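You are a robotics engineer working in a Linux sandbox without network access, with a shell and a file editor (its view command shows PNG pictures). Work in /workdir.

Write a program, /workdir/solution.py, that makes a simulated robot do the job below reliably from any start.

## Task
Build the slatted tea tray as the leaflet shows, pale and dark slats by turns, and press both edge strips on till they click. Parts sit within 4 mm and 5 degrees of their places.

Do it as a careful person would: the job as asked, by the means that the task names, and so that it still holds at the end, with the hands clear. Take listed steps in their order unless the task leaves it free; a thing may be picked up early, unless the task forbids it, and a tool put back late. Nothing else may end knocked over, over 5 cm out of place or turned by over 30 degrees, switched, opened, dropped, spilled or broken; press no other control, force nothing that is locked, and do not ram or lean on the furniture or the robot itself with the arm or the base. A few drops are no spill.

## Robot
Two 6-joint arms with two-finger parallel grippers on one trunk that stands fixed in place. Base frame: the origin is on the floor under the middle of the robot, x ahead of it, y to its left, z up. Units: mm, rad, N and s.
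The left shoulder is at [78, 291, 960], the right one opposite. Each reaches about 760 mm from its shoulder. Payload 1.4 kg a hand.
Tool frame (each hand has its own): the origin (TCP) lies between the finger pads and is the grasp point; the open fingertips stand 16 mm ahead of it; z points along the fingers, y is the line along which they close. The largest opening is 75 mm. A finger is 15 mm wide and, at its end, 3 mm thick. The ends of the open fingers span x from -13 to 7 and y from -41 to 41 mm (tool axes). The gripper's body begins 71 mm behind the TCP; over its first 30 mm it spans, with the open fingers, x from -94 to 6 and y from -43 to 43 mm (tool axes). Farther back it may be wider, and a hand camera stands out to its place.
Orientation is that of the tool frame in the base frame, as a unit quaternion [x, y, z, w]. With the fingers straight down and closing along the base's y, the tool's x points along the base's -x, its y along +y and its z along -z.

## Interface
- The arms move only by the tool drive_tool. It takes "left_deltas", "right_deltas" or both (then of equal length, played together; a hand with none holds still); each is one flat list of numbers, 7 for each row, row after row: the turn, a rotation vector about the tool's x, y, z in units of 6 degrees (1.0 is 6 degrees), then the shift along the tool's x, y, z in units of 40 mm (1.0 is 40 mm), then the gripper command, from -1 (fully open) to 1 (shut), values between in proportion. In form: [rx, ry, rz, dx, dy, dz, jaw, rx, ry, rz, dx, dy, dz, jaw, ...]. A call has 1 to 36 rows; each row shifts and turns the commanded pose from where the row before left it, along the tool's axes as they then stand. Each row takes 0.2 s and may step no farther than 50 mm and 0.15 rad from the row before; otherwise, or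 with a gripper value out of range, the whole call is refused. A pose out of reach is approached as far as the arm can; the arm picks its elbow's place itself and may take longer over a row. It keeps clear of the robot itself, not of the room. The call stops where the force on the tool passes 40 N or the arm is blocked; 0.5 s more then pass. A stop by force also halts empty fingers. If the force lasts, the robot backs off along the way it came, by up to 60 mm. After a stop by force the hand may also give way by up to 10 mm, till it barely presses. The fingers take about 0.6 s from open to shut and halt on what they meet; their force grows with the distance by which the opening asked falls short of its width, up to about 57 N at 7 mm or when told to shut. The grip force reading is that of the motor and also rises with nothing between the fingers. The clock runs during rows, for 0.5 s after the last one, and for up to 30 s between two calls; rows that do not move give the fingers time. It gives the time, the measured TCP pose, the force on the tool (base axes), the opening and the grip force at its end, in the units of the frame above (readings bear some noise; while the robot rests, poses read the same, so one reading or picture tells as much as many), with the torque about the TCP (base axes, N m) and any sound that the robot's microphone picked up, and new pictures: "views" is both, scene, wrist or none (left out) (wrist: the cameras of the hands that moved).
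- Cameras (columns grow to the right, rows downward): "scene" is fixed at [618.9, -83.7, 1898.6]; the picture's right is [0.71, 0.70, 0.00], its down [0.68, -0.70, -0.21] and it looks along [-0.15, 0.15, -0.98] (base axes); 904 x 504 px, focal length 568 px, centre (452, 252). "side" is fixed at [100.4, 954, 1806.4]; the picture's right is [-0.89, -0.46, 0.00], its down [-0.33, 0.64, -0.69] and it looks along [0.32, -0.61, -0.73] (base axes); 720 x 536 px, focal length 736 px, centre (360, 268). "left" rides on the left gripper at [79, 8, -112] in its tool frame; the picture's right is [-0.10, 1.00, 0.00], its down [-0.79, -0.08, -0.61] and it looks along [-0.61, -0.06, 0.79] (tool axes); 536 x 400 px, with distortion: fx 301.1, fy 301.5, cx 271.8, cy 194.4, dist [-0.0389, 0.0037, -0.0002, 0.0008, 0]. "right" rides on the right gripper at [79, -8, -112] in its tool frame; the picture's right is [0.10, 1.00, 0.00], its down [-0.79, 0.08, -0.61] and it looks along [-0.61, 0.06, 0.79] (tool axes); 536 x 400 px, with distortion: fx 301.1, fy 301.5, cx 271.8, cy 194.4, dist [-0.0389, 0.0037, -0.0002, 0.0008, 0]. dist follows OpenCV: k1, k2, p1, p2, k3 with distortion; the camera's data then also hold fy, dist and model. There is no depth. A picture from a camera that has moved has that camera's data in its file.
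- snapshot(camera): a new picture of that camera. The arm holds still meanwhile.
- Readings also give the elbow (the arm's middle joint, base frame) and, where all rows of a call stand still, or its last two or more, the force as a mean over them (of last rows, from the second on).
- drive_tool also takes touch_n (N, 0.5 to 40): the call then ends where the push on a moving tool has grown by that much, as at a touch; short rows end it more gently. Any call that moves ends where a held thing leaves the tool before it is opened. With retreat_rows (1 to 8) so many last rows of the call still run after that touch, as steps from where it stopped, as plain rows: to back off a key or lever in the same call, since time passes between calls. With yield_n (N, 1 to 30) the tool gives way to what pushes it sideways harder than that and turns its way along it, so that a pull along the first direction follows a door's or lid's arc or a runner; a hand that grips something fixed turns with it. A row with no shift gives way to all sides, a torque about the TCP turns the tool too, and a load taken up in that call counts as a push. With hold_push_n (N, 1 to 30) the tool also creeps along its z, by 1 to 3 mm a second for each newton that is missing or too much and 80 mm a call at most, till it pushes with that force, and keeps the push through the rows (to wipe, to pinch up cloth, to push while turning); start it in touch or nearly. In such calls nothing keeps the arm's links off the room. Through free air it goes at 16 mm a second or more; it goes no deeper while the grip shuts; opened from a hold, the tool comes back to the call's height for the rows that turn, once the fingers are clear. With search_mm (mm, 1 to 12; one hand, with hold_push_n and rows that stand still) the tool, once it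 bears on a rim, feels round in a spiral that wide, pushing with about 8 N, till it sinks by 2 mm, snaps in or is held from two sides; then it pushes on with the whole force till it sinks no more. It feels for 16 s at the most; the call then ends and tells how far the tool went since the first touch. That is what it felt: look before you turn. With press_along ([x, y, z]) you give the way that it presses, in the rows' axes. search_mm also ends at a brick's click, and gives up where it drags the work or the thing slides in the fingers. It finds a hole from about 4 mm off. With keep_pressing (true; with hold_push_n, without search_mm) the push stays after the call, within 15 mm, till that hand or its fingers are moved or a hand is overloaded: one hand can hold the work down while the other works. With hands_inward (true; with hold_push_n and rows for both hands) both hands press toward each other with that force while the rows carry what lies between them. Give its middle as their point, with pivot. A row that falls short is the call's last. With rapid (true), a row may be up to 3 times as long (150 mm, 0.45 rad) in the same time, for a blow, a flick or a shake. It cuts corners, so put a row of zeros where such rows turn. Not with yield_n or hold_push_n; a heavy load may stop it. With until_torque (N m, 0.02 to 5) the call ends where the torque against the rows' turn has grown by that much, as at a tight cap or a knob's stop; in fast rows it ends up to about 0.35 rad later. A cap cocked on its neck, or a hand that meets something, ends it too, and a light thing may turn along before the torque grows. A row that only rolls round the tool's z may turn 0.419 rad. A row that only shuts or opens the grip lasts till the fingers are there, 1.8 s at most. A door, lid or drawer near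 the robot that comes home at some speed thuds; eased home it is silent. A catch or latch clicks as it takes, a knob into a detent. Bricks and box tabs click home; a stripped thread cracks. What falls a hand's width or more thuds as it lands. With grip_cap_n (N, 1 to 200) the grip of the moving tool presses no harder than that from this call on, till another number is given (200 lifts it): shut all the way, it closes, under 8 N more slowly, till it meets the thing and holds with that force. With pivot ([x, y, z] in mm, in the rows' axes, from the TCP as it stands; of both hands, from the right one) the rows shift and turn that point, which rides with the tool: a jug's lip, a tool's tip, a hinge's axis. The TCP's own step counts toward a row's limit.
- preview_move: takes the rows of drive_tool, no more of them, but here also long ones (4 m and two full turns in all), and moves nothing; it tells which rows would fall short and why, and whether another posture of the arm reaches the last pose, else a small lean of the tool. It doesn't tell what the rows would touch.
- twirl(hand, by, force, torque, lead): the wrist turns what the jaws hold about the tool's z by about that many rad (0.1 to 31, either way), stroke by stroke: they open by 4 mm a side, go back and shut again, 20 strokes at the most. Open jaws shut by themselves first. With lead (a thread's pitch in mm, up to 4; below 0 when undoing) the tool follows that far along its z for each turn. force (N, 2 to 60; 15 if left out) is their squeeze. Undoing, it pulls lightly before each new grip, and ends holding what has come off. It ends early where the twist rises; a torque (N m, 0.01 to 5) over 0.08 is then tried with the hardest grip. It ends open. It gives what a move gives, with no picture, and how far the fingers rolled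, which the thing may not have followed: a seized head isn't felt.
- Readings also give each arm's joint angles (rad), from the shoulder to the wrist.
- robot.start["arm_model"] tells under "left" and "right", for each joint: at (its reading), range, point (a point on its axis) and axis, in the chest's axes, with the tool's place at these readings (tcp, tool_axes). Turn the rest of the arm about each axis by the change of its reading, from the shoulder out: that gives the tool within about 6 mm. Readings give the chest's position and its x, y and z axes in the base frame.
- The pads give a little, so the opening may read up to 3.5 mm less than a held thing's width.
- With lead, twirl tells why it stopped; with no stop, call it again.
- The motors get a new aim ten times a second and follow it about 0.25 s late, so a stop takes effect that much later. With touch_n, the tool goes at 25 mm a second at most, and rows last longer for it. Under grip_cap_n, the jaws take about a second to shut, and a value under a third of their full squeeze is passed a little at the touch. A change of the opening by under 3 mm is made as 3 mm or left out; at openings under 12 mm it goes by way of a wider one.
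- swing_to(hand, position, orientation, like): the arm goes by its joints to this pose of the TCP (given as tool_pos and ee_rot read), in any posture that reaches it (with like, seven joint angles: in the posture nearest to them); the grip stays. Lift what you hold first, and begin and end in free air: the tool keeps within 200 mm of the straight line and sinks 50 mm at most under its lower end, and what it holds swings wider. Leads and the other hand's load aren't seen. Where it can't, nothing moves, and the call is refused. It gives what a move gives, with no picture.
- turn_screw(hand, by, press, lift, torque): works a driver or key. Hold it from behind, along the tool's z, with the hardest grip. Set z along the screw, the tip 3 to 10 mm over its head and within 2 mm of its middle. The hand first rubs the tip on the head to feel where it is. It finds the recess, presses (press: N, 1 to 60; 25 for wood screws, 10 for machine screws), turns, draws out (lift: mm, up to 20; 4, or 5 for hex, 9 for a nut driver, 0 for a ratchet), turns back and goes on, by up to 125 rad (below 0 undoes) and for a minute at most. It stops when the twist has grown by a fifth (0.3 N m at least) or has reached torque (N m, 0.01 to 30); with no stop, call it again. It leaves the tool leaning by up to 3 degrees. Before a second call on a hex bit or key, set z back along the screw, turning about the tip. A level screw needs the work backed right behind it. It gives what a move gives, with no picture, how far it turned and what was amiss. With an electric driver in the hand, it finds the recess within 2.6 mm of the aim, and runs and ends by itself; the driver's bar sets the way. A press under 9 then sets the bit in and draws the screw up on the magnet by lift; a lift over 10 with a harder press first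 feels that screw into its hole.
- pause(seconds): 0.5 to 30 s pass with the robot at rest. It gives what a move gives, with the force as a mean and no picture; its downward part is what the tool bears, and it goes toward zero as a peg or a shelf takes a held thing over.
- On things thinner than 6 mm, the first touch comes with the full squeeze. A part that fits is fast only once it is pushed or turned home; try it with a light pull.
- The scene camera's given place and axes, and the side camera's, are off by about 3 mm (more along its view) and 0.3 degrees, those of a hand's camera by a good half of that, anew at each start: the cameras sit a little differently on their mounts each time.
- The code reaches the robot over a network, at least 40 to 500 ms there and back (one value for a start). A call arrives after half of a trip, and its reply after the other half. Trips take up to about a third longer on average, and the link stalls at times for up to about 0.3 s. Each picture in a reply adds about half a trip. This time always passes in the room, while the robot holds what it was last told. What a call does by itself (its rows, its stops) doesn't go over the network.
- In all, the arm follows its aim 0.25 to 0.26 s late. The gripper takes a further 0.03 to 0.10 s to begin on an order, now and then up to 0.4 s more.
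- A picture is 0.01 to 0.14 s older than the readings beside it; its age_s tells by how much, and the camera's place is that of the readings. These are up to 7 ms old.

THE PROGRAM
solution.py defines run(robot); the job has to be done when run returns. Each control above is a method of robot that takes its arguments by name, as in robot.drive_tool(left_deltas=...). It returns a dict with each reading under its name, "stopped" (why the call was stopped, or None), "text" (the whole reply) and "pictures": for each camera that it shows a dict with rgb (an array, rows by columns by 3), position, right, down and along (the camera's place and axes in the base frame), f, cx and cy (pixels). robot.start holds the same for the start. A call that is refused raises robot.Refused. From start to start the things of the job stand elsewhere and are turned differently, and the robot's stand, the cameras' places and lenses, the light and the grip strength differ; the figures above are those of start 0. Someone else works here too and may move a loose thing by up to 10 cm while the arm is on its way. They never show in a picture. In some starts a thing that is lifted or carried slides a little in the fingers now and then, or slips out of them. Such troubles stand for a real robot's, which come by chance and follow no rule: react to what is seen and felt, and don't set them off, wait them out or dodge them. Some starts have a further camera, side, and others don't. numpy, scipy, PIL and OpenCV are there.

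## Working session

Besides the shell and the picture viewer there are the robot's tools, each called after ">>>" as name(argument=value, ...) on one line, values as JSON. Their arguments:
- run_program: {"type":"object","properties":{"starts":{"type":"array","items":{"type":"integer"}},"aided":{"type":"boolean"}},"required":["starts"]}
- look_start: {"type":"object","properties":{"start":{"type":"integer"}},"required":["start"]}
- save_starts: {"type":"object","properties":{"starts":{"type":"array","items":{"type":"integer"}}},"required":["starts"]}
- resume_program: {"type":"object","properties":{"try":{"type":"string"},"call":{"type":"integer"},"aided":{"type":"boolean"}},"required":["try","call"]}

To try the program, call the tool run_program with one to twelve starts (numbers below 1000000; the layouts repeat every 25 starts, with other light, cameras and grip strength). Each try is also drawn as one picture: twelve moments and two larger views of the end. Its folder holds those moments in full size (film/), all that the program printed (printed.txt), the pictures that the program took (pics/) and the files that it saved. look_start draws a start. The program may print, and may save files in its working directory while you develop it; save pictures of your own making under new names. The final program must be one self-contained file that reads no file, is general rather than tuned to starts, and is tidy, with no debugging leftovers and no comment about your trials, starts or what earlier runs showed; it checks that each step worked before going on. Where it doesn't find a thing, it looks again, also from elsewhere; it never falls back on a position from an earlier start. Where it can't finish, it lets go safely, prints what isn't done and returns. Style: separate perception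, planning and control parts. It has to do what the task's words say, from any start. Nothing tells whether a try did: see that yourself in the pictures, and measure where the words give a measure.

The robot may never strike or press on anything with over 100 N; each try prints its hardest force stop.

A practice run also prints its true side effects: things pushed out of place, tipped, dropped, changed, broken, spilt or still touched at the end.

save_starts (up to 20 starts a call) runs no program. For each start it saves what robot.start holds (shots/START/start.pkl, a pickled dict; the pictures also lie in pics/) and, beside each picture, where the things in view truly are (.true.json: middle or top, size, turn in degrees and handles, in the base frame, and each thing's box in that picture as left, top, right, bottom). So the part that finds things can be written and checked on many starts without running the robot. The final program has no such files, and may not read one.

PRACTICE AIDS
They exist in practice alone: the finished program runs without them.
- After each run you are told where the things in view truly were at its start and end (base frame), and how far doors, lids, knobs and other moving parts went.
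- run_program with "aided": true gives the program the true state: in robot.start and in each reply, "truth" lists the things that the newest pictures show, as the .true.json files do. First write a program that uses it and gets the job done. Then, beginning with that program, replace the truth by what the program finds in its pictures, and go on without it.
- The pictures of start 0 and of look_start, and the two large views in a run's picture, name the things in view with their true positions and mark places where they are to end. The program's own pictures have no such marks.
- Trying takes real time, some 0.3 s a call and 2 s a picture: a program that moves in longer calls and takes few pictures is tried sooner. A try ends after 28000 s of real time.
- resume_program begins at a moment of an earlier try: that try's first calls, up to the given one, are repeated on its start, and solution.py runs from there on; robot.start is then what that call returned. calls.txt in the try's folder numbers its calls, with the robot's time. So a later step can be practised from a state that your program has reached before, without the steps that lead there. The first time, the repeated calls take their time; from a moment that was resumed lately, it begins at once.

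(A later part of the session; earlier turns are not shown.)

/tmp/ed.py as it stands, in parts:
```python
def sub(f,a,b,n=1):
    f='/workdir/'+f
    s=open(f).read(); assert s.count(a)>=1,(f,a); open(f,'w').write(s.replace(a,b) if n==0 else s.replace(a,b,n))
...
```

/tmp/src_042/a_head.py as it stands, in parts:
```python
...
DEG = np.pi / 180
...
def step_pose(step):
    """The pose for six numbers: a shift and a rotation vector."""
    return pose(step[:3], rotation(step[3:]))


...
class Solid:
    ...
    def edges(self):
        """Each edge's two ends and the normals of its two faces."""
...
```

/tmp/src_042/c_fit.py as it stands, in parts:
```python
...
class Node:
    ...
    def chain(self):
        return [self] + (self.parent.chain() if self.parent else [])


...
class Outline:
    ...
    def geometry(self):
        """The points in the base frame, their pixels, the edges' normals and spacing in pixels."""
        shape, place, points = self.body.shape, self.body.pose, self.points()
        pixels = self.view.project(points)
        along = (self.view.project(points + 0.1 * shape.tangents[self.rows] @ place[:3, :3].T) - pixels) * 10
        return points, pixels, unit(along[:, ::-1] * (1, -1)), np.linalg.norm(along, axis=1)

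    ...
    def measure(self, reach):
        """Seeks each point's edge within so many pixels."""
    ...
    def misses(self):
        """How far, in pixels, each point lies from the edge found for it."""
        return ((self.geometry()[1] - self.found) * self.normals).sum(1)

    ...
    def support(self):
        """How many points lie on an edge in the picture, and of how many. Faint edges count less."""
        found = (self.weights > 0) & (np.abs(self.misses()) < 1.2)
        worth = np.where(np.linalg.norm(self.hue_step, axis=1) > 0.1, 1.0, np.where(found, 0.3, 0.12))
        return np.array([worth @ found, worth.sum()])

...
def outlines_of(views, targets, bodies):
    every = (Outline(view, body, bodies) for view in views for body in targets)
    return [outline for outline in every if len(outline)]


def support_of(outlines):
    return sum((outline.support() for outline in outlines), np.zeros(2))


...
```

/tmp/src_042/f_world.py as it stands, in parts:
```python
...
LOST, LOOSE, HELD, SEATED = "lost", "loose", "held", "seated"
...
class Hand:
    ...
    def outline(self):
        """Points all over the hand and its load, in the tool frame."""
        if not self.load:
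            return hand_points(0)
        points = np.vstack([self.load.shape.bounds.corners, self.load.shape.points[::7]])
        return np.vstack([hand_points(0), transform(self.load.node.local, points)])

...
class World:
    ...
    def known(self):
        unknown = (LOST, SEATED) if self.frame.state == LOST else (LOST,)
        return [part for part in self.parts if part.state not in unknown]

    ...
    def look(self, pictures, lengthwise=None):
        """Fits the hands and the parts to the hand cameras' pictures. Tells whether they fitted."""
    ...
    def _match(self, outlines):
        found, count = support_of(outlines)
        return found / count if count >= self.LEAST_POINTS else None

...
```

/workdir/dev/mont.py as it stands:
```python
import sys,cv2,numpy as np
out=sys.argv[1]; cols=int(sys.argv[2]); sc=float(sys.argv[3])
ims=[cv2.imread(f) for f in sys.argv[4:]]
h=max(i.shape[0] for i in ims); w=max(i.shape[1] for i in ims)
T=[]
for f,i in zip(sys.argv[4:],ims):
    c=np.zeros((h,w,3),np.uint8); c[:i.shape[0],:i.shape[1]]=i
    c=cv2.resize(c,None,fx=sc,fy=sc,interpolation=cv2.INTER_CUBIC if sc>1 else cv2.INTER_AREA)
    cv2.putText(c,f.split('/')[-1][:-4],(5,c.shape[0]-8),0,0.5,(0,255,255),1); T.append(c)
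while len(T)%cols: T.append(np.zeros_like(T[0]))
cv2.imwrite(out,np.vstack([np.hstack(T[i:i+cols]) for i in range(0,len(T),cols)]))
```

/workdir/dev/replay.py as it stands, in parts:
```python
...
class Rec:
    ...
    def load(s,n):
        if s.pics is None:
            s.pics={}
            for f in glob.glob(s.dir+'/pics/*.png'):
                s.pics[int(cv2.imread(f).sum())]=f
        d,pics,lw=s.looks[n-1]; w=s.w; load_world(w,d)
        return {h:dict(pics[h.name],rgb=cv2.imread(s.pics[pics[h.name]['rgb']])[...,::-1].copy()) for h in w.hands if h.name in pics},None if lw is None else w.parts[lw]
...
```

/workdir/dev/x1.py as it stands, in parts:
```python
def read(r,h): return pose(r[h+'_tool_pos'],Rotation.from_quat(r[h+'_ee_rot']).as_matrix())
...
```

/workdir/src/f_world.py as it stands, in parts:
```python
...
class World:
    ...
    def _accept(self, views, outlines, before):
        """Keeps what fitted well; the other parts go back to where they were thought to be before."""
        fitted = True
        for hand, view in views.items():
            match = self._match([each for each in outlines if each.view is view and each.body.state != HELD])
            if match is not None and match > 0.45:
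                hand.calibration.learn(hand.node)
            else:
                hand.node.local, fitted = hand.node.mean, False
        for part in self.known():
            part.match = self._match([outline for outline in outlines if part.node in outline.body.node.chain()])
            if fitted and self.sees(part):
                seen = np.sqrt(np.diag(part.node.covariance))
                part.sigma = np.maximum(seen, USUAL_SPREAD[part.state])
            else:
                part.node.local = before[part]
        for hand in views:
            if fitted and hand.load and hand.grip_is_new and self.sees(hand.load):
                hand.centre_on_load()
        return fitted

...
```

View /tmp/m1.png

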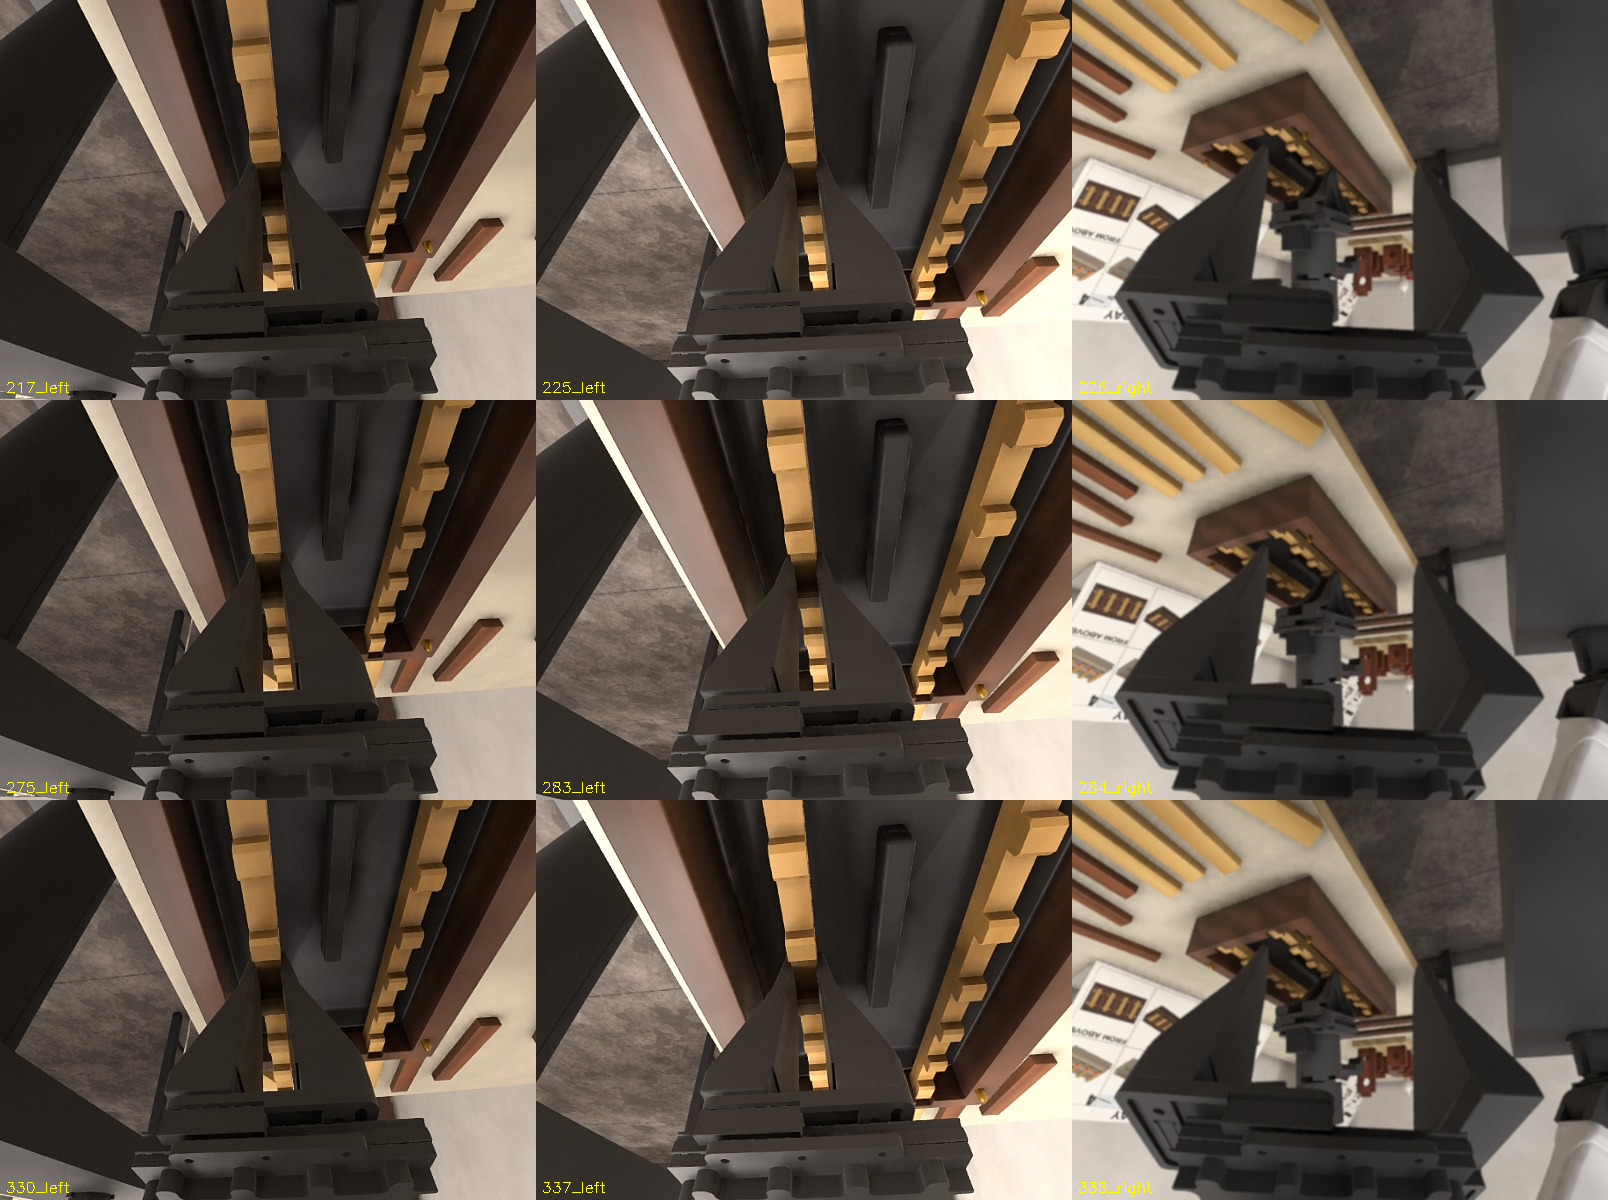

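```bash
cd /workdir && for r in runs/043_start118 runs/043_start105; do echo $r; grep -E "carry_out|LOOK.*grip.*off" $r/trace.txt | awk '/carry_out/{printf "\n%s %s: ", $4,$5} /LOOK/{for(i=1;i<=NF;i++) if($i ~ /^M[0-9-]/) printf "%s(%s) ", $i, $4}' | cut -c1-200; echo; done; sed -n 1,330p src/c_fit.py
```

```text
runs/043_start118

drip pan(445.1: M90(9) M86(10) M90(11) 
edge strip(402.0: 
edge strip(332.4: 
bearer(510.4 401.5: M78(25) M84(26) M72(27) 
bearer(545.3 342.7: M88(31) M81(32) M55(33) 
pale slat(326.8: M95(37) M88(38) M85(39) 
pale slat(397.1: M84(43) M87(44) M80(45) 
pale slat(443.4: M94(49) M79(50) M77(51) 
pale slat(488.1: 
pale slat(401.2: M91(59) M89(60) M80(61) M73(62) 
dark slat(540.8: M88(66) M86(67) M77(68) 
dark slat(512.0: M88(74) M76(75) M78(76) 
dark slat(491.3: M83(84) M77(85) M86(86) 
edge strip(489.3: M96(90) M92(91) M76(92) 
edge strip(450.8: M80(97) M67(98) M80(99) 

runs/043_start105

drip pan(494.8: M81(9) M87(10) M96(11) 
edge strip(420.8: 
edge strip(339.4: 
bearer(539.4 372.9: M80(25) M88(26) M78(27) 
bearer(491.6 332.6: M85(31) M78(32) M55(33) 
pale slat(402.0: M91(37) M87(38) M73(39) M87(40) M83(41) M78(42) M69(43) 
pale slat(346.2: M90(47) M89(48) M72(49) 
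pale slat(447.3: M92(53) M86(54) M70(55) 
pale slat(502.8: 
pale slat(399.6: M82(63) M78(64) M62(65) 
dark slat(550.9: M90(69) M86(70) M62(71) 
dark slat(599.8: 
dark slat(399.4: M90(79) M83(80) M81(81) 
dark slat(550.2: 
dark slat(399.1: M73(97) M87(98) M78(99) 
edge strip(470.9: M75(103) M73(104) M75(105) 
edge strip(489.6: M92(110) M90(111) M78(112) 



# ======================================================================================
# Perception: fitting the models' edges to pictures
# ======================================================================================

class Node:
    """An uncertain pose, relative to its parent. With no spread it is taken as known."""

    def __init__(self, local, sigma=None, parent=None):
        self.local, self.parent = local, parent
        self.expect(local, sigma)

    def expect(self, local, sigma):
        """Sets the prior, from six standard deviations or from their covariance."""
        self.local = self.mean = local
        self.covariance = np.diag(np.square(sigma)) if np.ndim(sigma) == 1 else sigma
        self.information = None if sigma is None else np.linalg.inv(self.covariance)

    @property
    def pose(self):
        return self.local if self.parent is None else self.parent.pose @ self.local

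    def chain(self):
        return [self] + (self.parent.chain() if self.parent else [])


class Body:
    """A shape that rides on a node."""

    def __init__(self, shape, node):
        self.shape, self.node = shape, node

    @property
    def pose(self):
        return self.node.pose


class View:
    """A picture with its camera, the robot's bodies that may hide things, and where the table is bare."""

    def __init__(self, picture, node, screens=(), ground=None):
        self.image = cv2.GaussianBlur(picture["rgb"].astype(np.float32), (0, 0), 0.6)
        self.focal = np.array([picture["f"], picture.get("fy", picture["f"])])
        self.centre = np.array([picture["cx"], picture["cy"]]) - 0.5
        self.lens = np.asarray(picture.get("dist", np.zeros(5)), float)
        self.node, self.screens, self.ground = node, list(screens), ground

    def project(self, points):
        """Pixels of points given in the base frame; far off the picture for those out of view."""
        seen = transform(inverse(self.node.pose), points)
        depth = np.maximum(seen[..., 2], 1.0)
        x, y = seen[..., 0] / depth, seen[..., 1] / depth
        k1, k2, p1, p2, _ = self.lens
        square = np.minimum(x * x + y * y, 4.0)
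        radial = 1 + square * (k1 + square * k2)
        bent = np.stack([x * radial + 2 * p1 * x * y + p2 * (square + 2 * x * x),
                         y * radial + p1 * (square + 2 * y * y) + 2 * p2 * x * y], axis=-1)
        return np.where(((seen[..., 2] > 20) & (square < 4))[..., None], bent * self.focal + self.centre, -1e4)

    def contains(self, pixels, margin=3):
        height, width = self.image.shape[:2]
        return ((pixels >= margin) & (pixels <= np.array([width, height]) - 1 - margin)).all(axis=-1)

    def colours(self, pixels):
        """Colours at a table of pixels."""
        return cv2.remap(self.image, pixels.astype(np.float32), None, cv2.INTER_LINEAR,
                         borderMode=cv2.BORDER_REPLICATE)

    def cast(self, targets, bodies):
        """What the camera sees toward each target: the share of the way, material and normal."""
        origin = self.node.pose[:3, 3]
        rays = targets - origin
        share = np.where(rays[:, 2] < -1e-6, (TABLE_Z - 0.3 - origin[2]) / np.minimum(rays[:, 2], -1e-6), 1e6)
        material, normal = np.full(len(rays), TABLE), np.tile(UP, (len(rays), 1))
        if self.ground is not None:
            material[~self.ground[cells_of(origin + rays * share[:, None])]] = OTHER
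        for body in list(bodies) + self.screens:
            place = body.pose
            start, local = transform(inverse(place), origin), rays @ place[:3, :3]
            near = np.arange(len(rays))
            if body.shape.bounds.depth(start) > 0:
                near = np.flatnonzero(np.isfinite(body.shape.bounds.hit(start, local)[0]))
            for solid in body.shape.solids if len(near) else ():
                entry, face = solid.hit(start, local[near])
                nearer = entry < share[near]
                rows = near[nearer]
                share[rows], material[rows] = entry[nearer], solid.material
                normal[rows] = face[nearer] @ place[:3, :3].T
        return share, material, normal


SINK = 1.0


def expected_colour(material, normal):
    return COLOURS[material] * (0.6 + 0.4 * np.clip(normal[:, 2:], -0.3, 1))


def hue(colours):
    """Two colour ratios, which shade leaves as they are."""
    return -np.diff(np.log(colours + 4), axis=-1)


class Outline:
    """The edge points of one body that one view should show, and the step in colour across each."""

    LEAST_CONTRAST = 18.0
    CLEAR_HUE_STEP = 0.25

    def __init__(self, view, body, bodies):
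        self.view, self.body = view, body
        shape, place = body.shape, body.pose
        points = transform(place, shape.points)
        self.resting = np.outer(points[:, 2] < TABLE_Z + FEET_Z + 0.5, UP)
        sight = unit(view.node.pose[:3, 3] - points) @ place[:3, :3]
        facing = np.maximum((sight * shape.first_faces).sum(1), (sight * shape.second_faces).sum(1))
        self.rows = np.flatnonzero((facing > 0.05) & view.contains(view.project(points)))
        self.contrast, self.hue_step = np.zeros((0, 3)), np.zeros((0, 2))
        if len(self.rows):
            self._keep_visible(points[self.rows], bodies)
        self.found = self.normals = np.zeros((len(self.rows), 2))
        self.weights = np.zeros(len(self.rows))

    def _keep_visible(self, points, bodies):
        view = self.view
        sight = points - view.node.pose[:3, 3]
        distance = np.linalg.norm(sight, axis=1)
        across = unit(np.cross(sight, self.body.shape.tangents[self.rows] @ self.body.pose[:3, :3].T))
        pixel = across * (distance / view.focal[0])[:, None]
        offsets = (-2.2, -0.3, 0.3, 2.2, 0.0)
        targets = np.vstack([points + offset * pixel for offset in offsets])
        share, material, normal = view.cast(targets, bodies)
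        colour = expected_colour(material, normal).reshape(len(offsets), -1, 3)
        share, material = share.reshape(len(offsets), -1), material.reshape(len(offsets), -1)
        contrast = colour[2] - colour[1]
        size = np.linalg.norm(contrast, axis=1)
        beside = np.linalg.norm(colour[0] - colour[1], axis=1) + np.linalg.norm(colour[3] - colour[2], axis=1)
        keep = ((1 - share[4]) * distance < 0.6) & (material != OTHER).all(axis=0) & (size > self.LEAST_CONTRAST)
        keep &= beside < 0.8 * size
        toward = view.project(points + pixel) - view.project(points)
        self.rows = self.rows[keep]
        flip = np.sign((self.geometry()[2] * toward[keep]).sum(1))
        self.contrast = contrast[keep] * flip[:, None]
        self.hue_step = (hue(colour[2]) - hue(colour[1]))[keep] * flip[:, None]

    def __len__(self):
        return len(self.rows)

    def points(self):
        """The points in the base frame. Edges that rest on the table show a little above it."""
        return transform(self.body.pose, self.body.shape.points[self.rows]) + self.resting[self.rows] * SINK

    def geometry(self):
        """The points in the base frame, their pixels, the edges' normals and spacing in pixels."""
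        shape, place, points = self.body.shape, self.body.pose, self.points()
        pixels = self.view.project(points)
        along = (self.view.project(points + 0.1 * shape.tangents[self.rows] @ place[:3, :3].T) - pixels) * 10
        return points, pixels, unit(along[:, ::-1] * (1, -1)), np.linalg.norm(along, axis=1)

    def response(self, reach):
        """How much the picture looks like the expected step, each half pixel along the normals.

        Shadows may turn a step in brightness round, so between unlike hues it is the hue that tells.
        """
        _, pixels, normals, spacing = self.geometry()
        offsets = np.arange(-reach - 1.5, reach + 1.51, 0.5)
        line = pixels[:, None] + offsets[:, None] * normals[:, None]
        along = (normals[:, ::-1] * (1, -1) * np.minimum(spacing / 3, 2.0)[:, None])[:, None]
        profile = sum(self.view.colours(line + k * along) for k in (-1, 0, 1)) / 3
        steps, hues = profile[:, 5:-1] - profile[:, 1:-5], hue(profile)
        size, hue_size = (np.linalg.norm(step, axis=1)[:, None] for step in (self.contrast, self.hue_step))
        agreement = np.einsum("nkc,nc->nk", hues[:, 6:] - hues[:, :-6], self.hue_step) / np.maximum(hue_size, 0.1) ** 2
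        by_hue = hue_size > self.CLEAR_HUE_STEP
        steepness = np.where(by_hue, np.linalg.norm(steps, axis=2), np.einsum("nkc,nc->nk", steps, unit(self.contrast)))
        strength = steepness * np.where(by_hue, np.clip(2.5 * agreement - 0.25, -1, 1), 1)
        size = np.where(by_hue, np.minimum(size, 60), size)
        return offsets[3:-3], strength / size, size[:, 0], steepness

    def measure(self, reach):
        """Seeks each point's edge within so many pixels."""
        _, pixels, self.normals, spacing = self.geometry()
        offsets, response, size, steepness = self.response(reach)
        middle = response[:, 1:-1]
        peaks = (middle >= response[:, :-2]) & (middle > response[:, 2:])
        peaks &= (middle > 0.1) & (middle * size[:, None] > 5)
        score = np.where(peaks, np.minimum(middle, 0.45) * np.exp(-(offsets[1:-1] / reach) ** 2), 0)
        rows, best = np.arange(len(self)), score.argmax(axis=1) + 1
        before, peak, after = (steepness[rows, best + k] for k in (-1, 0, 1))
        fine = np.clip(0.25 * (after - before) / np.maximum(2 * peak - before - after, 1e-6), -0.6, 0.6)
        self.found = pixels + (offsets[best] + fine)[:, None] * self.normals
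        clearness = (score.max(axis=1) > 0) * np.clip(response[rows, best] * size / 30, 0, 1)
        self.weights = clearness * np.minimum(spacing / 6, 1) * (1 - 0.8 * self.resting[self.rows, 2])

    def misses(self):
        """How far, in pixels, each point lies from the edge found for it."""
        return ((self.geometry()[1] - self.found) * self.normals).sum(1)

    def crosswise(self):
        """Which of the points lie on edges that tell the body's place along its length."""
        return np.abs(unit(self.body.shape.tangents[self.rows])[:, 0]) < 0.8

    def support(self):
        """How many points lie on an edge in the picture, and of how many. Faint edges count less."""
        found = (self.weights > 0) & (np.abs(self.misses()) < 1.2)
        worth = np.where(np.linalg.norm(self.hue_step, axis=1) > 0.1, 1.0, np.where(found, 0.3, 0.12))
        return np.array([worth @ found, worth.sum()])

    def jacobians(self):
        """For each uncertain node, how the misses change with a step of it."""
        points = self.points()
        pixels = self.view.project(points)
        slope = np.stack([((self.view.project(points + 0.05 * axis) - pixels) * self.normals).sum(1) * 20
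                          for axis in np.eye(3)], axis=1)
        of_body, of_view = self.body.node.chain(), self.view.node.chain()
        for node in of_body + of_view:
            if node.information is not None and (node in of_body) != (node in of_view):
                place = node.pose
                local = slope @ place[:3, :3] * (1 if node in of_body else -1)
                yield node, np.c_[local, np.cross(transform(inverse(place), points), local)]


PIXEL_NOISE = 0.8


def adjust(outlines, nodes, tolerance):
    """One robust Gauss-Newton step on the nodes. Returns the posterior information matrix."""
    where = {node: slice(6 * k, 6 * k + 6) for k, node in enumerate(nodes)}
    information, gradient = np.zeros((6 * len(nodes),) * 2), np.zeros(6 * len(nodes))
    for node, block in where.items():
        information[block, block] += node.information
        gradient[block] += node.information @ step_between(node.mean, node.local)
    for outline in outlines:
        misses = outline.misses()
        weights = outline.weights / (1 + (misses / tolerance) ** 2) ** 2 / PIXEL_NOISE ** 2
        blocks = [(where[node], jacobian) for node, jacobian in outline.jacobians() if node in where]
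        for block, jacobian in blocks:
            gradient[block] += jacobian.T @ (weights * misses)
            for other, second in blocks:
                information[block, other] += jacobian.T @ (weights[:, None] * second)
    step = -np.linalg.solve(information, gradient)
    for node, block in where.items():
        node.local = node.local @ step_pose(step[block])
    return information


def outlines_of(views, targets, bodies):
    every = (Outline(view, body, bodies) for view in views for body in targets)
    return [outline for outline in every if len(outline)]


def support_of(outlines):
    return sum((outline.support() for outline in outlines), np.zeros(2))


def fit(views, targets, bodies, nodes, reaches=((8, 5), (3, 2))):
    """Moves the nodes till the targets' edges lie on those in the pictures. Returns the outlines."""
    for stage in reaches:
        outlines = outlines_of(views, targets, bodies)
        for reach in stage:
            for outline in outlines:
                outline.measure(reach)
            for share in (0.8, 0.5):
                information = adjust(outlines, nodes, share * reach)
    covariance = np.linalg.inv(information)
    for k, node in enumerate(nodes):
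        node.covariance = covariance[6 * k:6 * k + 6, 6 * k:6 * k + 6]
    return outlines


def camera_pose(picture):
    u, _, v = np.linalg.svd(np.c_[picture["right"], picture["down"], picture["along"]])
    return pose(picture["position"], u @ v)


def hand_bodies(node, opening, own_camera):
    bodies = [Body(PALM, node)] + [Body(FINGERS[side], Node(pose((0, side * opening / 2, 0)), parent=node))
                                   for side in SIDES]
    return bodies if own_camera else bodies + [Body(CAMERA_MOUNT, node)]


def slide_search(view, outlines, reach, turns=(0.0,)):
    """The turn of the camera that lays the outlines best on the picture's edges."""
    blurred = cv2.GaussianBlur(view.image, (0, 0), 2.0)
    slopes = np.dstack([cv2.Sobel(blurred, -1, 1, 0), cv2.Sobel(blurred, -1, 0, 1)]) / 8
    points, _, normals, spacing = (np.concatenate(x) for x in zip(*(o.geometry() for o in outlines)))
    contrast = np.vstack([o.contrast for o in outlines])
    pick = np.flatnonzero(np.diff(np.floor(np.cumsum(spacing) / max(spacing.sum() / 400, 6)), prepend=0))
    size = np.linalg.norm(contrast[pick], axis=1)
    pattern = (normals[pick, :, None] * (contrast[pick] / size[:, None] ** 2)[:, None]).reshape(-1, 6)
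    seen = transform(inverse(view.node.pose), points[pick])
    angles = np.arange(-reach, reach + 1e-9, 2.5 / view.focal[0])
    best = (-np.inf, None)
    for turn, tilt in itertools.product(turns, angles):
        vectors = np.c_[np.full(len(angles), tilt), angles, np.full(len(angles), turn)]
        turned = np.einsum("nj,kji->kni", seen, Rotation.from_rotvec(vectors).as_matrix())
        pixels = view.project(transform(view.node.pose, turned))
        column, row = np.clip(np.rint(pixels), 0, np.array(slopes.shape[1::-1]) - 1).astype(int).transpose(2, 0, 1)
        response = np.clip((slopes[row, column] * pattern).sum(-1) * 6, -0.3, 0.7) * view.contains(pixels)
        scores = response @ np.minimum(size / 120, 1)
        if scores.max() > best[0]:
            best = (scores.max(), vectors[scores.argmax()])
    return pose(axes=rotation(best[1]))


def length_search(body, outlines, reach):
    """The shift of a body along its length that lays its ends and marks best on the pictures' edges."""
    start, shifts, scores = body.node.local, np.arange(-reach, reach + 0.1, 0.5), []
    crosswise = [outline.crosswise() for outline in outlines]
    for shift in shifts:
        body.node.local = start @ pose((shift, 0, 0))
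        scores.append(sum((np.clip(outline.response(0)[1][rows, 0], -0.2, 0.7)
                           * np.minimum(outline.geometry()[3][rows] / 6, 1)).sum()
                          for outline, rows in zip(outlines, crosswise)))
    body.node.local = start
    scores = np.array(scores)
    return shifts[scores.argmax()] if scores.max() > 1.3 * scores[np.abs(shifts) <= 1].max() + 0.6 else 0.0
```

```bash
cd /workdir && for r in runs/03[4-9]_start* runs/04[0-3]_start*; do [ -f $r/trace.txt ] || continue; printf "%s " ${r#runs/}; grep -E "carry_out|LOOK.*grip.*off" $r/trace.txt | awk '/carry_out/{b=($4 ~ /^bearer/); if(b) printf " | "} /LOOK/&&b{for(i=1;i<=NF;i++) if($i ~ /^M[0-9-]/) printf "%s ", substr($i,2)}'; echo; done; cat dev/replay.py; cp runs/043_start118/look033.jpg /tmp/l33.jpg; python3 dev/mont.py /tmp/m2.png 1 1.5 runs/043_start118/look033.jpg runs/043_start105/look033.jpg
```

```text
034_start48 
035_start33  | 90 89 91 94 70  | 86 74 77 74 58 
035_start34  | 94 94 87  | 92 96 92 
035_start35  | 75 89 55  | 80 85 83 87 72 
035_start36  | 76 91 96  | 88 89 89 85 
035_start37  | 97 96 90  | 96 96 85 
035_start49  | 90 95 93 63  | 88 92 84 
035_start64  | 76 82 62  | 84 92 79 
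035_start73  | 92 95 95  | 94 86 69 
037_start42  | 94 94 80  | 93 96 78 
037_start45  | 92 95 85  | 88 85 63 
037_start50  | 89 93 60  | 92 97 97 97 86 
037_start52  | 94 92 85  | 95 86 86 70 
037_start57  |  | 95 95 60  | 94 98 87 
037_start67  | 93 95 75  | 92 97 90 
037_start70  | 94 94 95 84  | 90 82 85 81 63 
037_start72  | 93 94 92  | 91 94 86 72 
038_start72 
039_start72 
040_start72 
041_start72 
043_start105  | 80 88 78  | 85 78 55 
043_start118  | 78 84 72  | 88 81 55 
# replay.py run [look numbers...]: re-fits recorded looks with the present code; overlays in /tmp/rp/
import sys,glob,pickle,os
os.environ['OFFLINE']='1'
src=''.join(open(f).read() for f in sorted(glob.glob('/workdir/src/[a-z]_*.py')))+open('/workdir/dev/state.py').read()+open('/workdir/dev/trace.py').read()
exec(compile(src,'sol','exec'))
class Rec:
    def __init__(s,run):
        s.dir=glob.glob('/workdir/runs/%s*'%run)[0]
        s.start,s.looks,s.end=pickle.load(open(s.dir+'/looks.pkl','rb')); s.pics=None
        s.worker=Worker(type('R',(),{'start':s.start})); s.w=s.worker.world
    def load(s,n):
        if s.pics is None:
            s.pics={}
            for f in glob.glob(s.dir+'/pics/*.png'):
                s.pics[int(cv2.imread(f).sum())]=f
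        d,pics,lw=s.looks[n-1]; w=s.w; load_world(w,d)
        return {h:dict(pics[h.name],rgb=cv2.imread(s.pics[pics[h.name]['rgb']])[...,::-1].copy()) for h in w.hands if h.name in pics},None if lw is None else w.parts[lw]
if __name__=='__main__':
    r=Rec(sys.argv[1]); os.makedirs('/tmp/rp',exist_ok=True); os.chdir('/tmp/rp')
    for n in map(int,sys.argv[2:]) if sys.argv[2:] else range(1,len(r.looks)+1):
        _T['n']=n-1; r.w.look(*r.load(n))
```

View /tmp/m2.png

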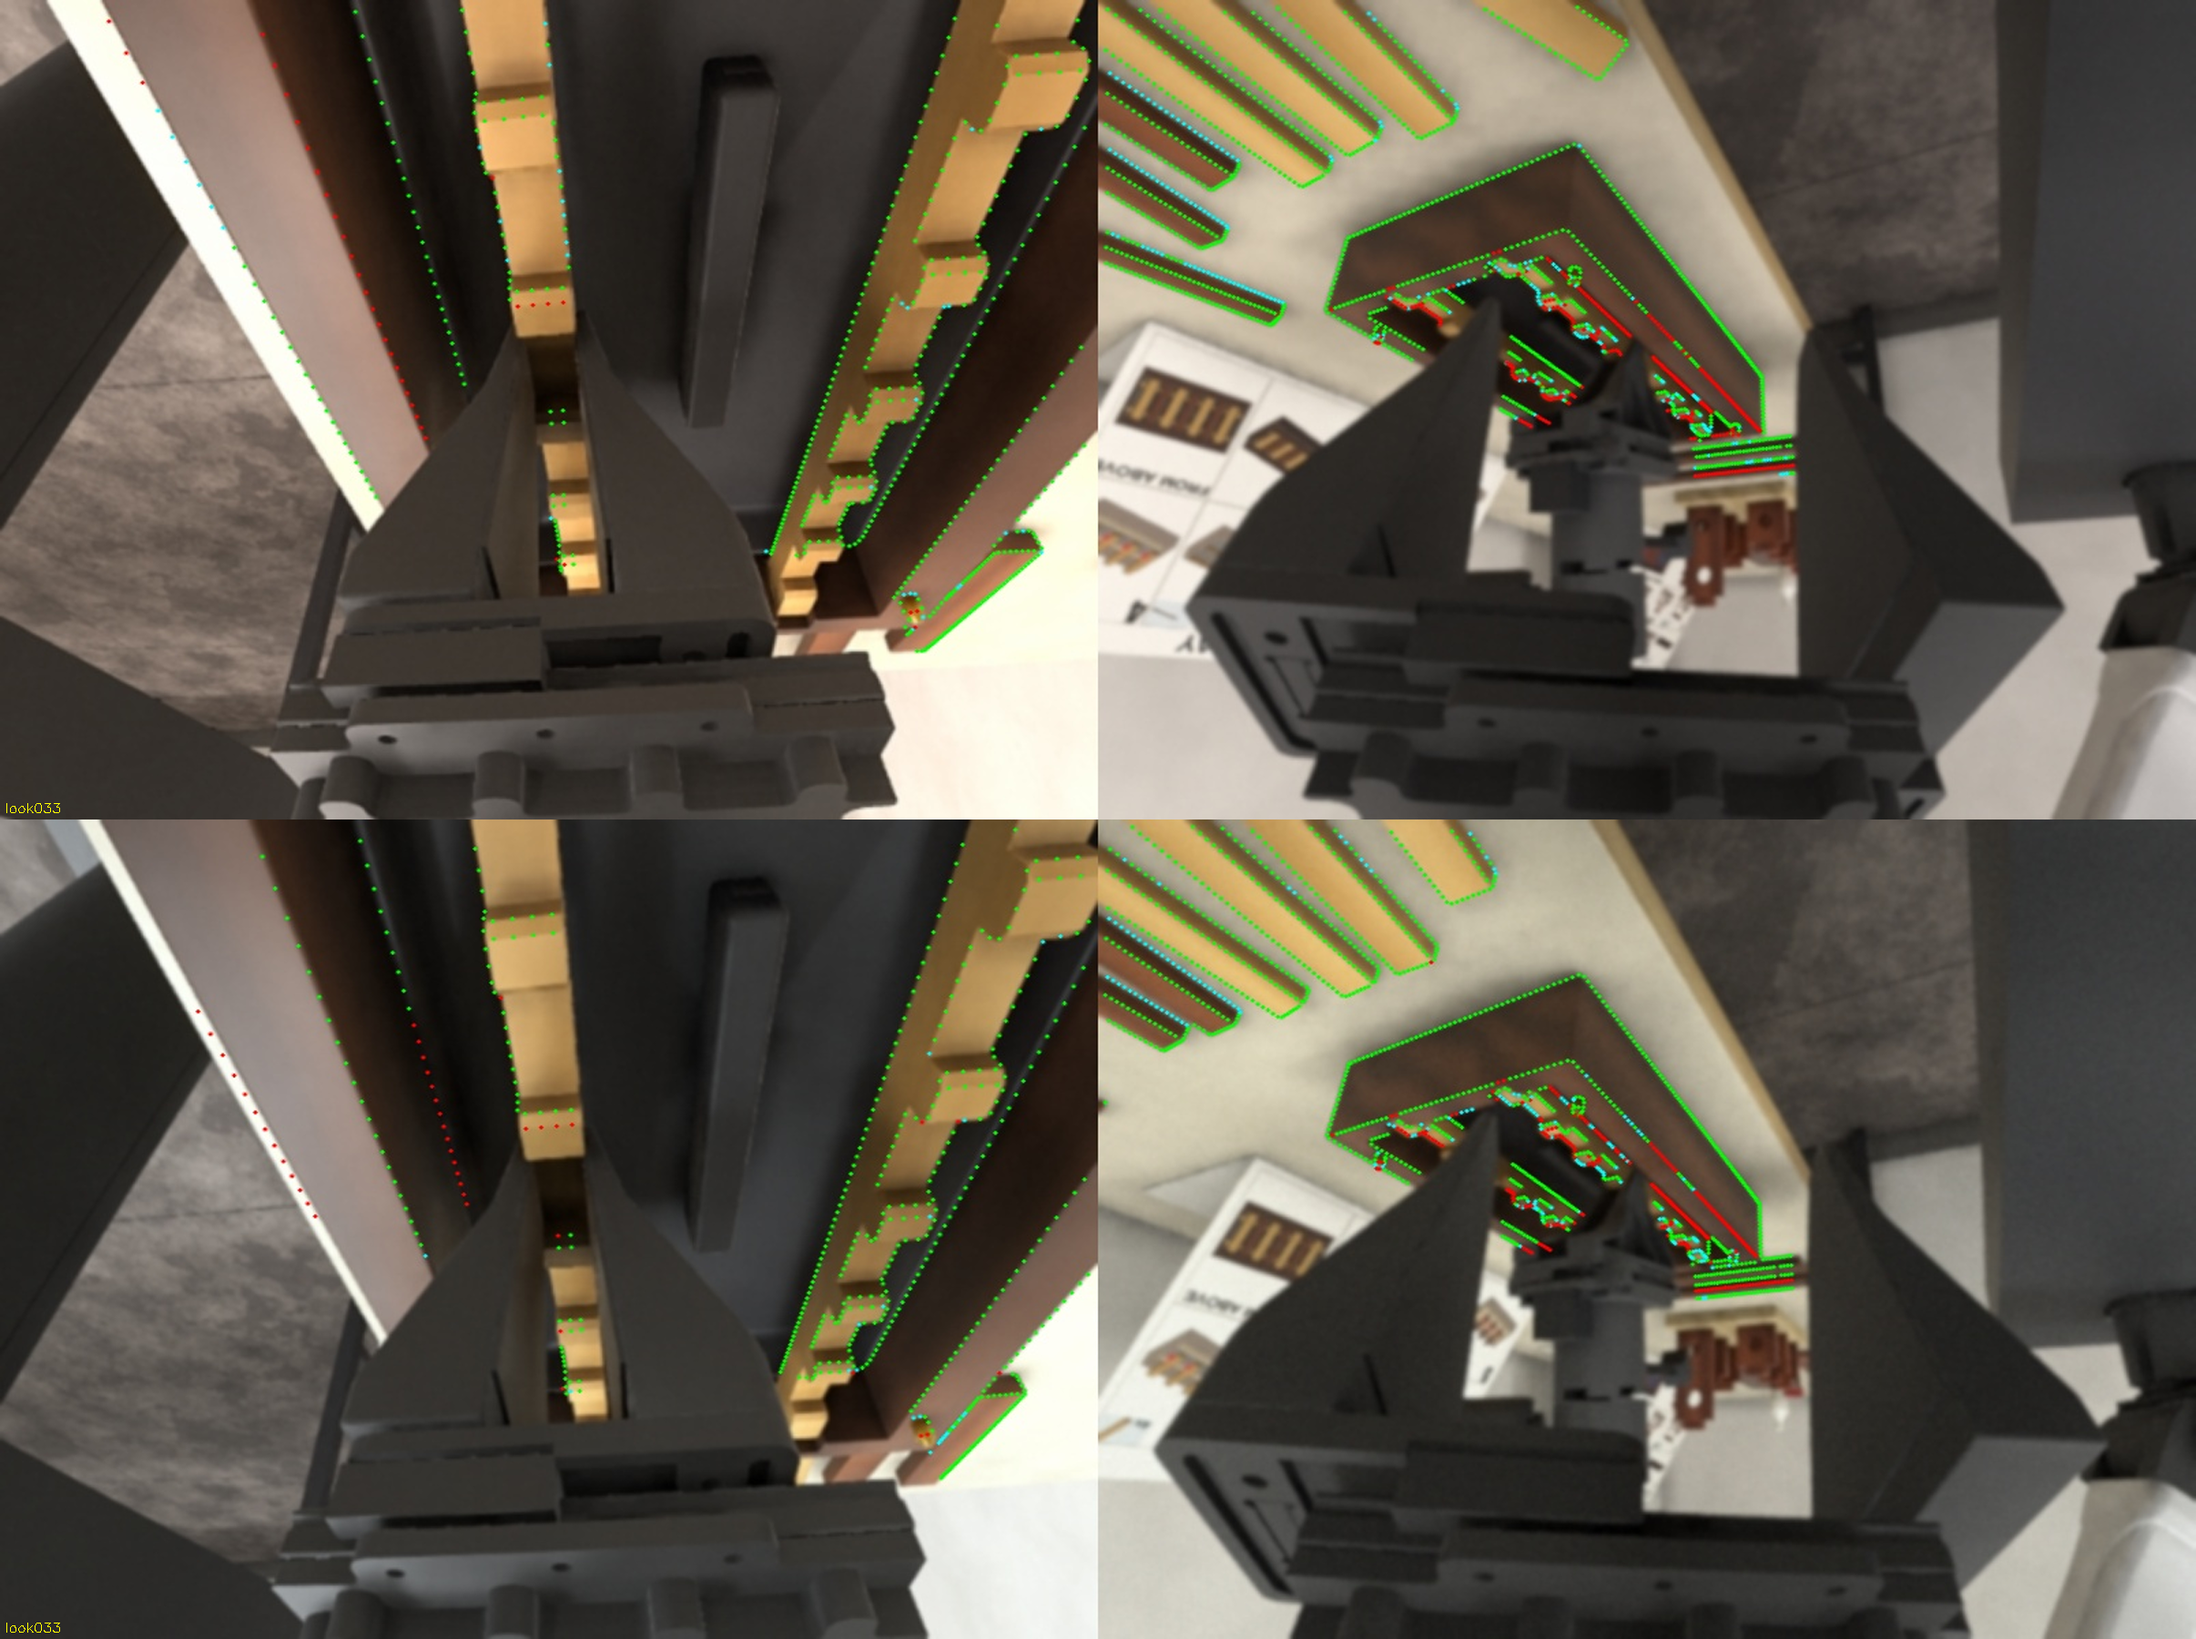

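```bash
cd /workdir && cat > dev/wmatch.py <<'EOF'
# compares plain and pixel-weighted match, for true poses and for deliberately wrong ones
import sys,os,pickle
sys.argv=[sys.argv[0]]+sys.argv[1:]
name=sys.argv[1]
__name__='x'
exec(open('/workdir/dev/replay.py').read())
_p=lambda *a:None
World._accept=_acc; World.look=_lk; World._follow_slide=_fs
def both(outs):
    a=np.zeros(2); b=np.zeros(2)
    for o in outs:
        found=(o.weights>0)&(np.abs(o.misses())<1.2)
        worth=np.where(np.linalg.norm(o.hue_step,axis=1)>0.1,1.0,np.where(found,0.3,0.12))
        a+=(worth@found,worth.sum()); w=worth*np.minimum(o.geometry()[3]/6,1); b+=(w@found,w.sum())
    return (a[0]/a[1],b[0]/b[1],a[1],b[1]) if a[1]>=14 else None
rows=[]
acc=World._accept
def hook(self,views,outlines,before):
    lw=cur['lw']
    if lw is not None and lw in self.known():
        g=both([o for o in outlines if o.body is lw])
        wrong=[]
        keep=lw.node.local
        for d in ([0,5,0,0,0,0],[0,0,5,0,0,0],[0,0,0,0,5*DEG,0],[0,0,0,0,0,5*DEG]):
            lw.node.local=keep@step_pose(np.array(d,float))
            outs=outlines_of(views.values(),[lw],self.known())
            for o in outs:o.measure(2)
            wrong.append(both(outs))
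        lw.node.local=keep
        rows.append((name,cur['n'],lw.kind.name,lw.state,len(views),g,wrong))
    return acc(self,views,outlines,before)
World._accept=hook
r=Rec(name); cur={}
for n in range(1,len(r.looks)+1):
    pics,lw=r.load(n)
    if lw is None: continue
    cur.update(n=n,lw=lw); r.w.look(pics,lw)
pickle.dump(rows,open('/tmp/wm_%s.pkl'%name,'wb'))
EOF
nproc; ls -d runs/035_* runs/037_* runs/043_* | sed 's#runs/##' | OMP_NUM_THREADS=1 xargs -P 8 -n 1 python3 dev/wmatch.py 2>&1 | tail -5
cat > /tmp/an.py <<'EOF'
import glob,pickle,numpy as np
R=sum((pickle.load(open(f,'rb')) for f in glob.glob('/tmp/wm_*.pkl')),[])
np.set_printoptions(precision=2,suppress=True,linewidth=200)
import collections
G=collections.defaultdict(list)
for r in R:
    if r[5]: G[r[3],r[2],r[4]].append(r)
for k in sorted(G):
    g=np.array([r[5] for r in G[k]]); w=np.array([x for r in G[k] for x in r[6] if x])
    print('%-28s n=%3d true plain %s weighted %s | wrong plain %s weighted %s'%(k,len(g),np.percentile(g[:,0],[0,3,10,50]),np.percentile(g[:,1],[0,3,10,50]),np.percentile(w[:,0],[50,90,97]),np.percentile(w[:,1],[50,90,97])))
EOF
python3 /tmp/an.py
```

```text
2
Still running in the background as job /tmp/bash_jobs.1000/41c0bbbc0abb (pid 10814).
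```

```bash
cat /tmp/bash_jobs.1000/41c0bbbc0abb/stdout /tmp/bash_jobs.1000/41c0bbbc0abb/stderr
```

```text
2
('held', 'bearer', 2)        n=123 true plain [0.55 0.6  0.71 0.89] weighted [0.66 0.7  0.77 0.91] | wrong plain [0.25 0.36 0.42] weighted [0.2  0.4  0.45]
('held', 'dark slat', 1)     n= 11 true plain [0.73 0.76 0.85 0.99] weighted [0.66 0.72 0.85 0.99] | wrong plain [0.24 0.56 0.61] weighted [0.28 0.55 0.58]
('held', 'dark slat', 2)     n=164 true plain [0.63 0.72 0.75 0.86] weighted [0.52 0.64 0.69 0.81] | wrong plain [0.3  0.42 0.48] weighted [0.29 0.42 0.47]
('held', 'drip pan', 2)      n= 67 true plain [0.75 0.78 0.81 0.9 ] weighted [0.68 0.73 0.83 0.91] | wrong plain [0.18 0.37 0.41] weighted [0.16 0.3  0.34]
('held', 'edge strip', 1)    n= 54 true plain [0.88 0.93 0.97 1.  ] weighted [0.92 0.95 0.98 1.  ] | wrong plain [0.09 0.49 0.82] weighted [0.09 0.59 0.85]
('held', 'edge strip', 2)    n=115 true plain [0.56 0.68 0.73 0.85] weighted [0.5  0.67 0.71 0.84] | wrong plain [0.17 0.27 0.31] weighted [0.14 0.25 0.29]
('held', 'pale slat', 1)     n= 11 true plain [0.86 0.87 0.89 0.95] weighted [0.85 0.86 0.88 0.96] | wrong plain [0.22 0.46 0.54] weighted [0.24 0.47 0.56]
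('held', 'pale slat', 2)     n=223 true plain [0.62 0.69 0.73 0.88] weighted [0.62 0.72 0.75 0.87] | wrong plain [0.33 0.45 0.5 ] weighted [0.3  0.44 0.52]
('loose', 'bearer', 1)       n= 74 true plain [0.91 0.93 0.95 0.98] weighted [0.89 0.93 0.96 0.98] | wrong plain [0.37 0.92 0.94] weighted [0.36 0.92 0.94]
('loose', 'dark slat', 1)    n=236 true plain [0.76 0.9  0.94 1.  ] weighted [0.71 0.88 0.95 1.  ] | wrong plain [0.23 0.85 0.9 ] weighted [0.23 0.85 0.9 ]
('loose', 'drip pan', 1)     n= 36 true plain [0.83 0.97 0.99 1.  ] weighted [0.85 0.96 0.99 1.  ] | wrong plain [0.16 0.23 0.25] weighted [0.16 0.24 0.3 ]
('loose', 'edge strip', 1)   n=243 true plain [0.   0.85 0.89 0.99] weighted [0.   0.84 0.88 0.99] | wrong plain [0.17 0.88 0.96] weighted [0.2  0.91 0.98]
('loose', 'pale slat', 1)    n=177 true plain [0.86 0.95 0.98 1.  ] weighted [0.82 0.95 0.98 1.  ] | wrong plain [0.32 0.88 0.91] weighted [0.33 0.88 0.91]
('seated', 'bearer', 2)      n= 36 true plain [0.65 0.66 0.69 0.8 ] weighted [0.63 0.64 0.68 0.86] | wrong plain [0.4  0.58 0.6 ] weighted [0.4  0.7  0.73]
('seated', 'dark slat', 2)   n= 53 true plain [0.72 0.74 0.78 0.87] weighted [0.6  0.63 0.7  0.84] | wrong plain [0.45 0.62 0.65] weighted [0.37 0.64 0.67]
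('seated', 'drip pan', 2)    n= 18 true plain [0.72 0.74 0.78 0.85] weighted [0.84 0.85 0.86 0.91] | wrong plain [0.25 0.33 0.4 ] weighted [0.28 0.36 0.41]
('seated', 'edge strip', 2)  n= 34 true plain [0.71 0.75 0.8  0.84] weighted [0.63 0.67 0.79 0.83] | wrong plain [0.3  0.42 0.47] weighted [0.26 0.44 0.52]
('seated', 'pale slat', 2)   n= 72 true plain [0.66 0.68 0.72 0.82] weighted [0.61 0.64 0.71 0.84] | wrong plain [0.45 0.6  0.64] weighted [0.4  0.64 0.68]
```

```bash
cd /workdir && python3 - <<'EOF'
import sys; sys.path.insert(0,'/workdir/dev')
from ed import *
print(open('/workdir/dev/ed.py').read())
sub('c_fit','''    def support(self):
        """How many points lie on an edge in the picture, and of how many. Faint edges count less."""
        found = (self.weights > 0) & (np.abs(self.misses()) < 1.2)
        worth = np.where(np.linalg.norm(self.hue_step, axis=1) > 0.1, 1.0, np.where(found, 0.3, 0.12))
''','''    def support(self, by_length=False):
        """How many points lie on an edge in the picture, and of how many. Faint edges count less.

        By length, so do points that crowd together in the picture, where blur hides fine edges.
        """
        found = (self.weights > 0) & (np.abs(self.misses()) < 1.2)
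        worth = np.where(np.linalg.norm(self.hue_step, axis=1) > 0.1, 1.0, np.where(found, 0.3, 0.12))
        if by_length:
            worth *= np.minimum(self.geometry()[3] / 6, 1)
''')
sub('c_fit','''def support_of(outlines):
    return sum((outline.support() for outline in outlines), np.zeros(2))''','''def support_of(outlines, by_length=False):
    return sum((outline.support(by_length) for outline in outlines), np.zeros(2))''')
sub('f_world','''            part.match = self._match([outline for outline in outlines if part.node in outline.body.node.chain()])
''','''            own = [outline for outline in outlines if part.node in outline.body.node.chain()]
            part.match = self._match(own)
            if part.state == HELD and part.match is not None:
                part.match = max(part.match, np.divide(*support_of(own, by_length=True)))
''')
EOF
diff -r /tmp/src_042 src; dev/b; cat dev/summ.py
```

```text
def sub(f,a,b,n=1):
    f='/workdir/'+f
    s=open(f).read(); assert s.count(a)>=1,(f,a); open(f,'w').write(s.replace(a,b) if n==0 else s.replace(a,b,n))
def between(f,a,b,new):
    "replace from start of a up to (not including) b"
    f='/workdir/'+f
    s=open(f).read(); i=s.index(a); j=len(s) if b is None else s.index(b,i+1); open(f,'w').write(s[:i]+new+s[j:])

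2448 lines
import sys,glob,re
for run in sys.argv[1:]:
  for d in sorted(glob.glob('/workdir/runs/%s*'%run)):
    print('==',d.split('/')[-1]); cur=None
    def flush():
        if cur: print('L%d %s | %ds c%d in%d w%d lk%s%s %s'%(cur['l'],cur['h'],cur['t1']-cur['t'],cur['c'],cur['i'],cur['w'],cur['k0'],'-%d'%cur['k'] if cur['k'] else '',cur['x']))
    n=0
    for l in open(d+'/trace.txt'):
        if not l.strip(): continue
        n+=1; m=re.match(r' *([\d.]+) #(\d+) ( *)(.*)',l)
        if not m: continue
        t,body=float(m[1]),re.sub(r' +',' ',m[4]).replace('[ ','[').replace(' ]',']')
        if len(m[3])<=1 and re.match('carry_out|pull_frame|hook|press_strip|recover|survey|look_round',body):
            flush(); body=re.sub(r'\.\d\b','',body).replace('carry_out ','').replace(' 740|','|'); body=re.sub(r' open\d+| c\d.*|edge |drip ','',body)
            cur=dict(h=body,t=t,t1=t,c=0,i=0,w=0,k=0,k0='',x='',l=n); continue
        if not cur: continue
        cur['t1']=t
        if body.startswith('.'):
            cur['c']+=1
            if 'HEARD' in body: cur['x']+=' '+body.split('HEARD ')[1].upper()
        elif body.startswith('_work_in'): cur['i']+=1
        elif body.startswith('follow'): cur['w']+=1
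        elif body.startswith('HIGH'): cur['x']+=' HIGH'
        elif body.startswith('SLID'): cur['x']+=' '+re.sub(r'\.\d','',body)
        elif body.startswith('LOOK'):
            cur['k']=int(body.split()[1]); cur['k0']=cur['k0'] or cur['k']
            if 'FAILED' in body: cur['x']+=' FAILED%d'%cur['k']
            s=re.search(r'seat\[[^\]]*\]',body)
            if s and 'seat' not in cur['x']:
                v=[abs(float(x)) for x in s[0][5:-1].split()]
                if max(v)>2: cur['x']+=' '+s[0]
        elif body.startswith('MISHAP'): cur['x']+=' !'+body[7:60]
    flush()Traceback (most recent call last):
  File "<stdin>", line 4, in <module>
  File "/workdir/dev/ed.py", line 3, in sub
    s=open(f).read(); assert s.count(a)>=1,(f,a); open(f,'w').write(s.replace(a,b) if n==0 else s.replace(a,b,n))
      ~~~~^^^
FileNotFoundError: [Errno 2] No such file or directory: '/workdir/c_fit'
```

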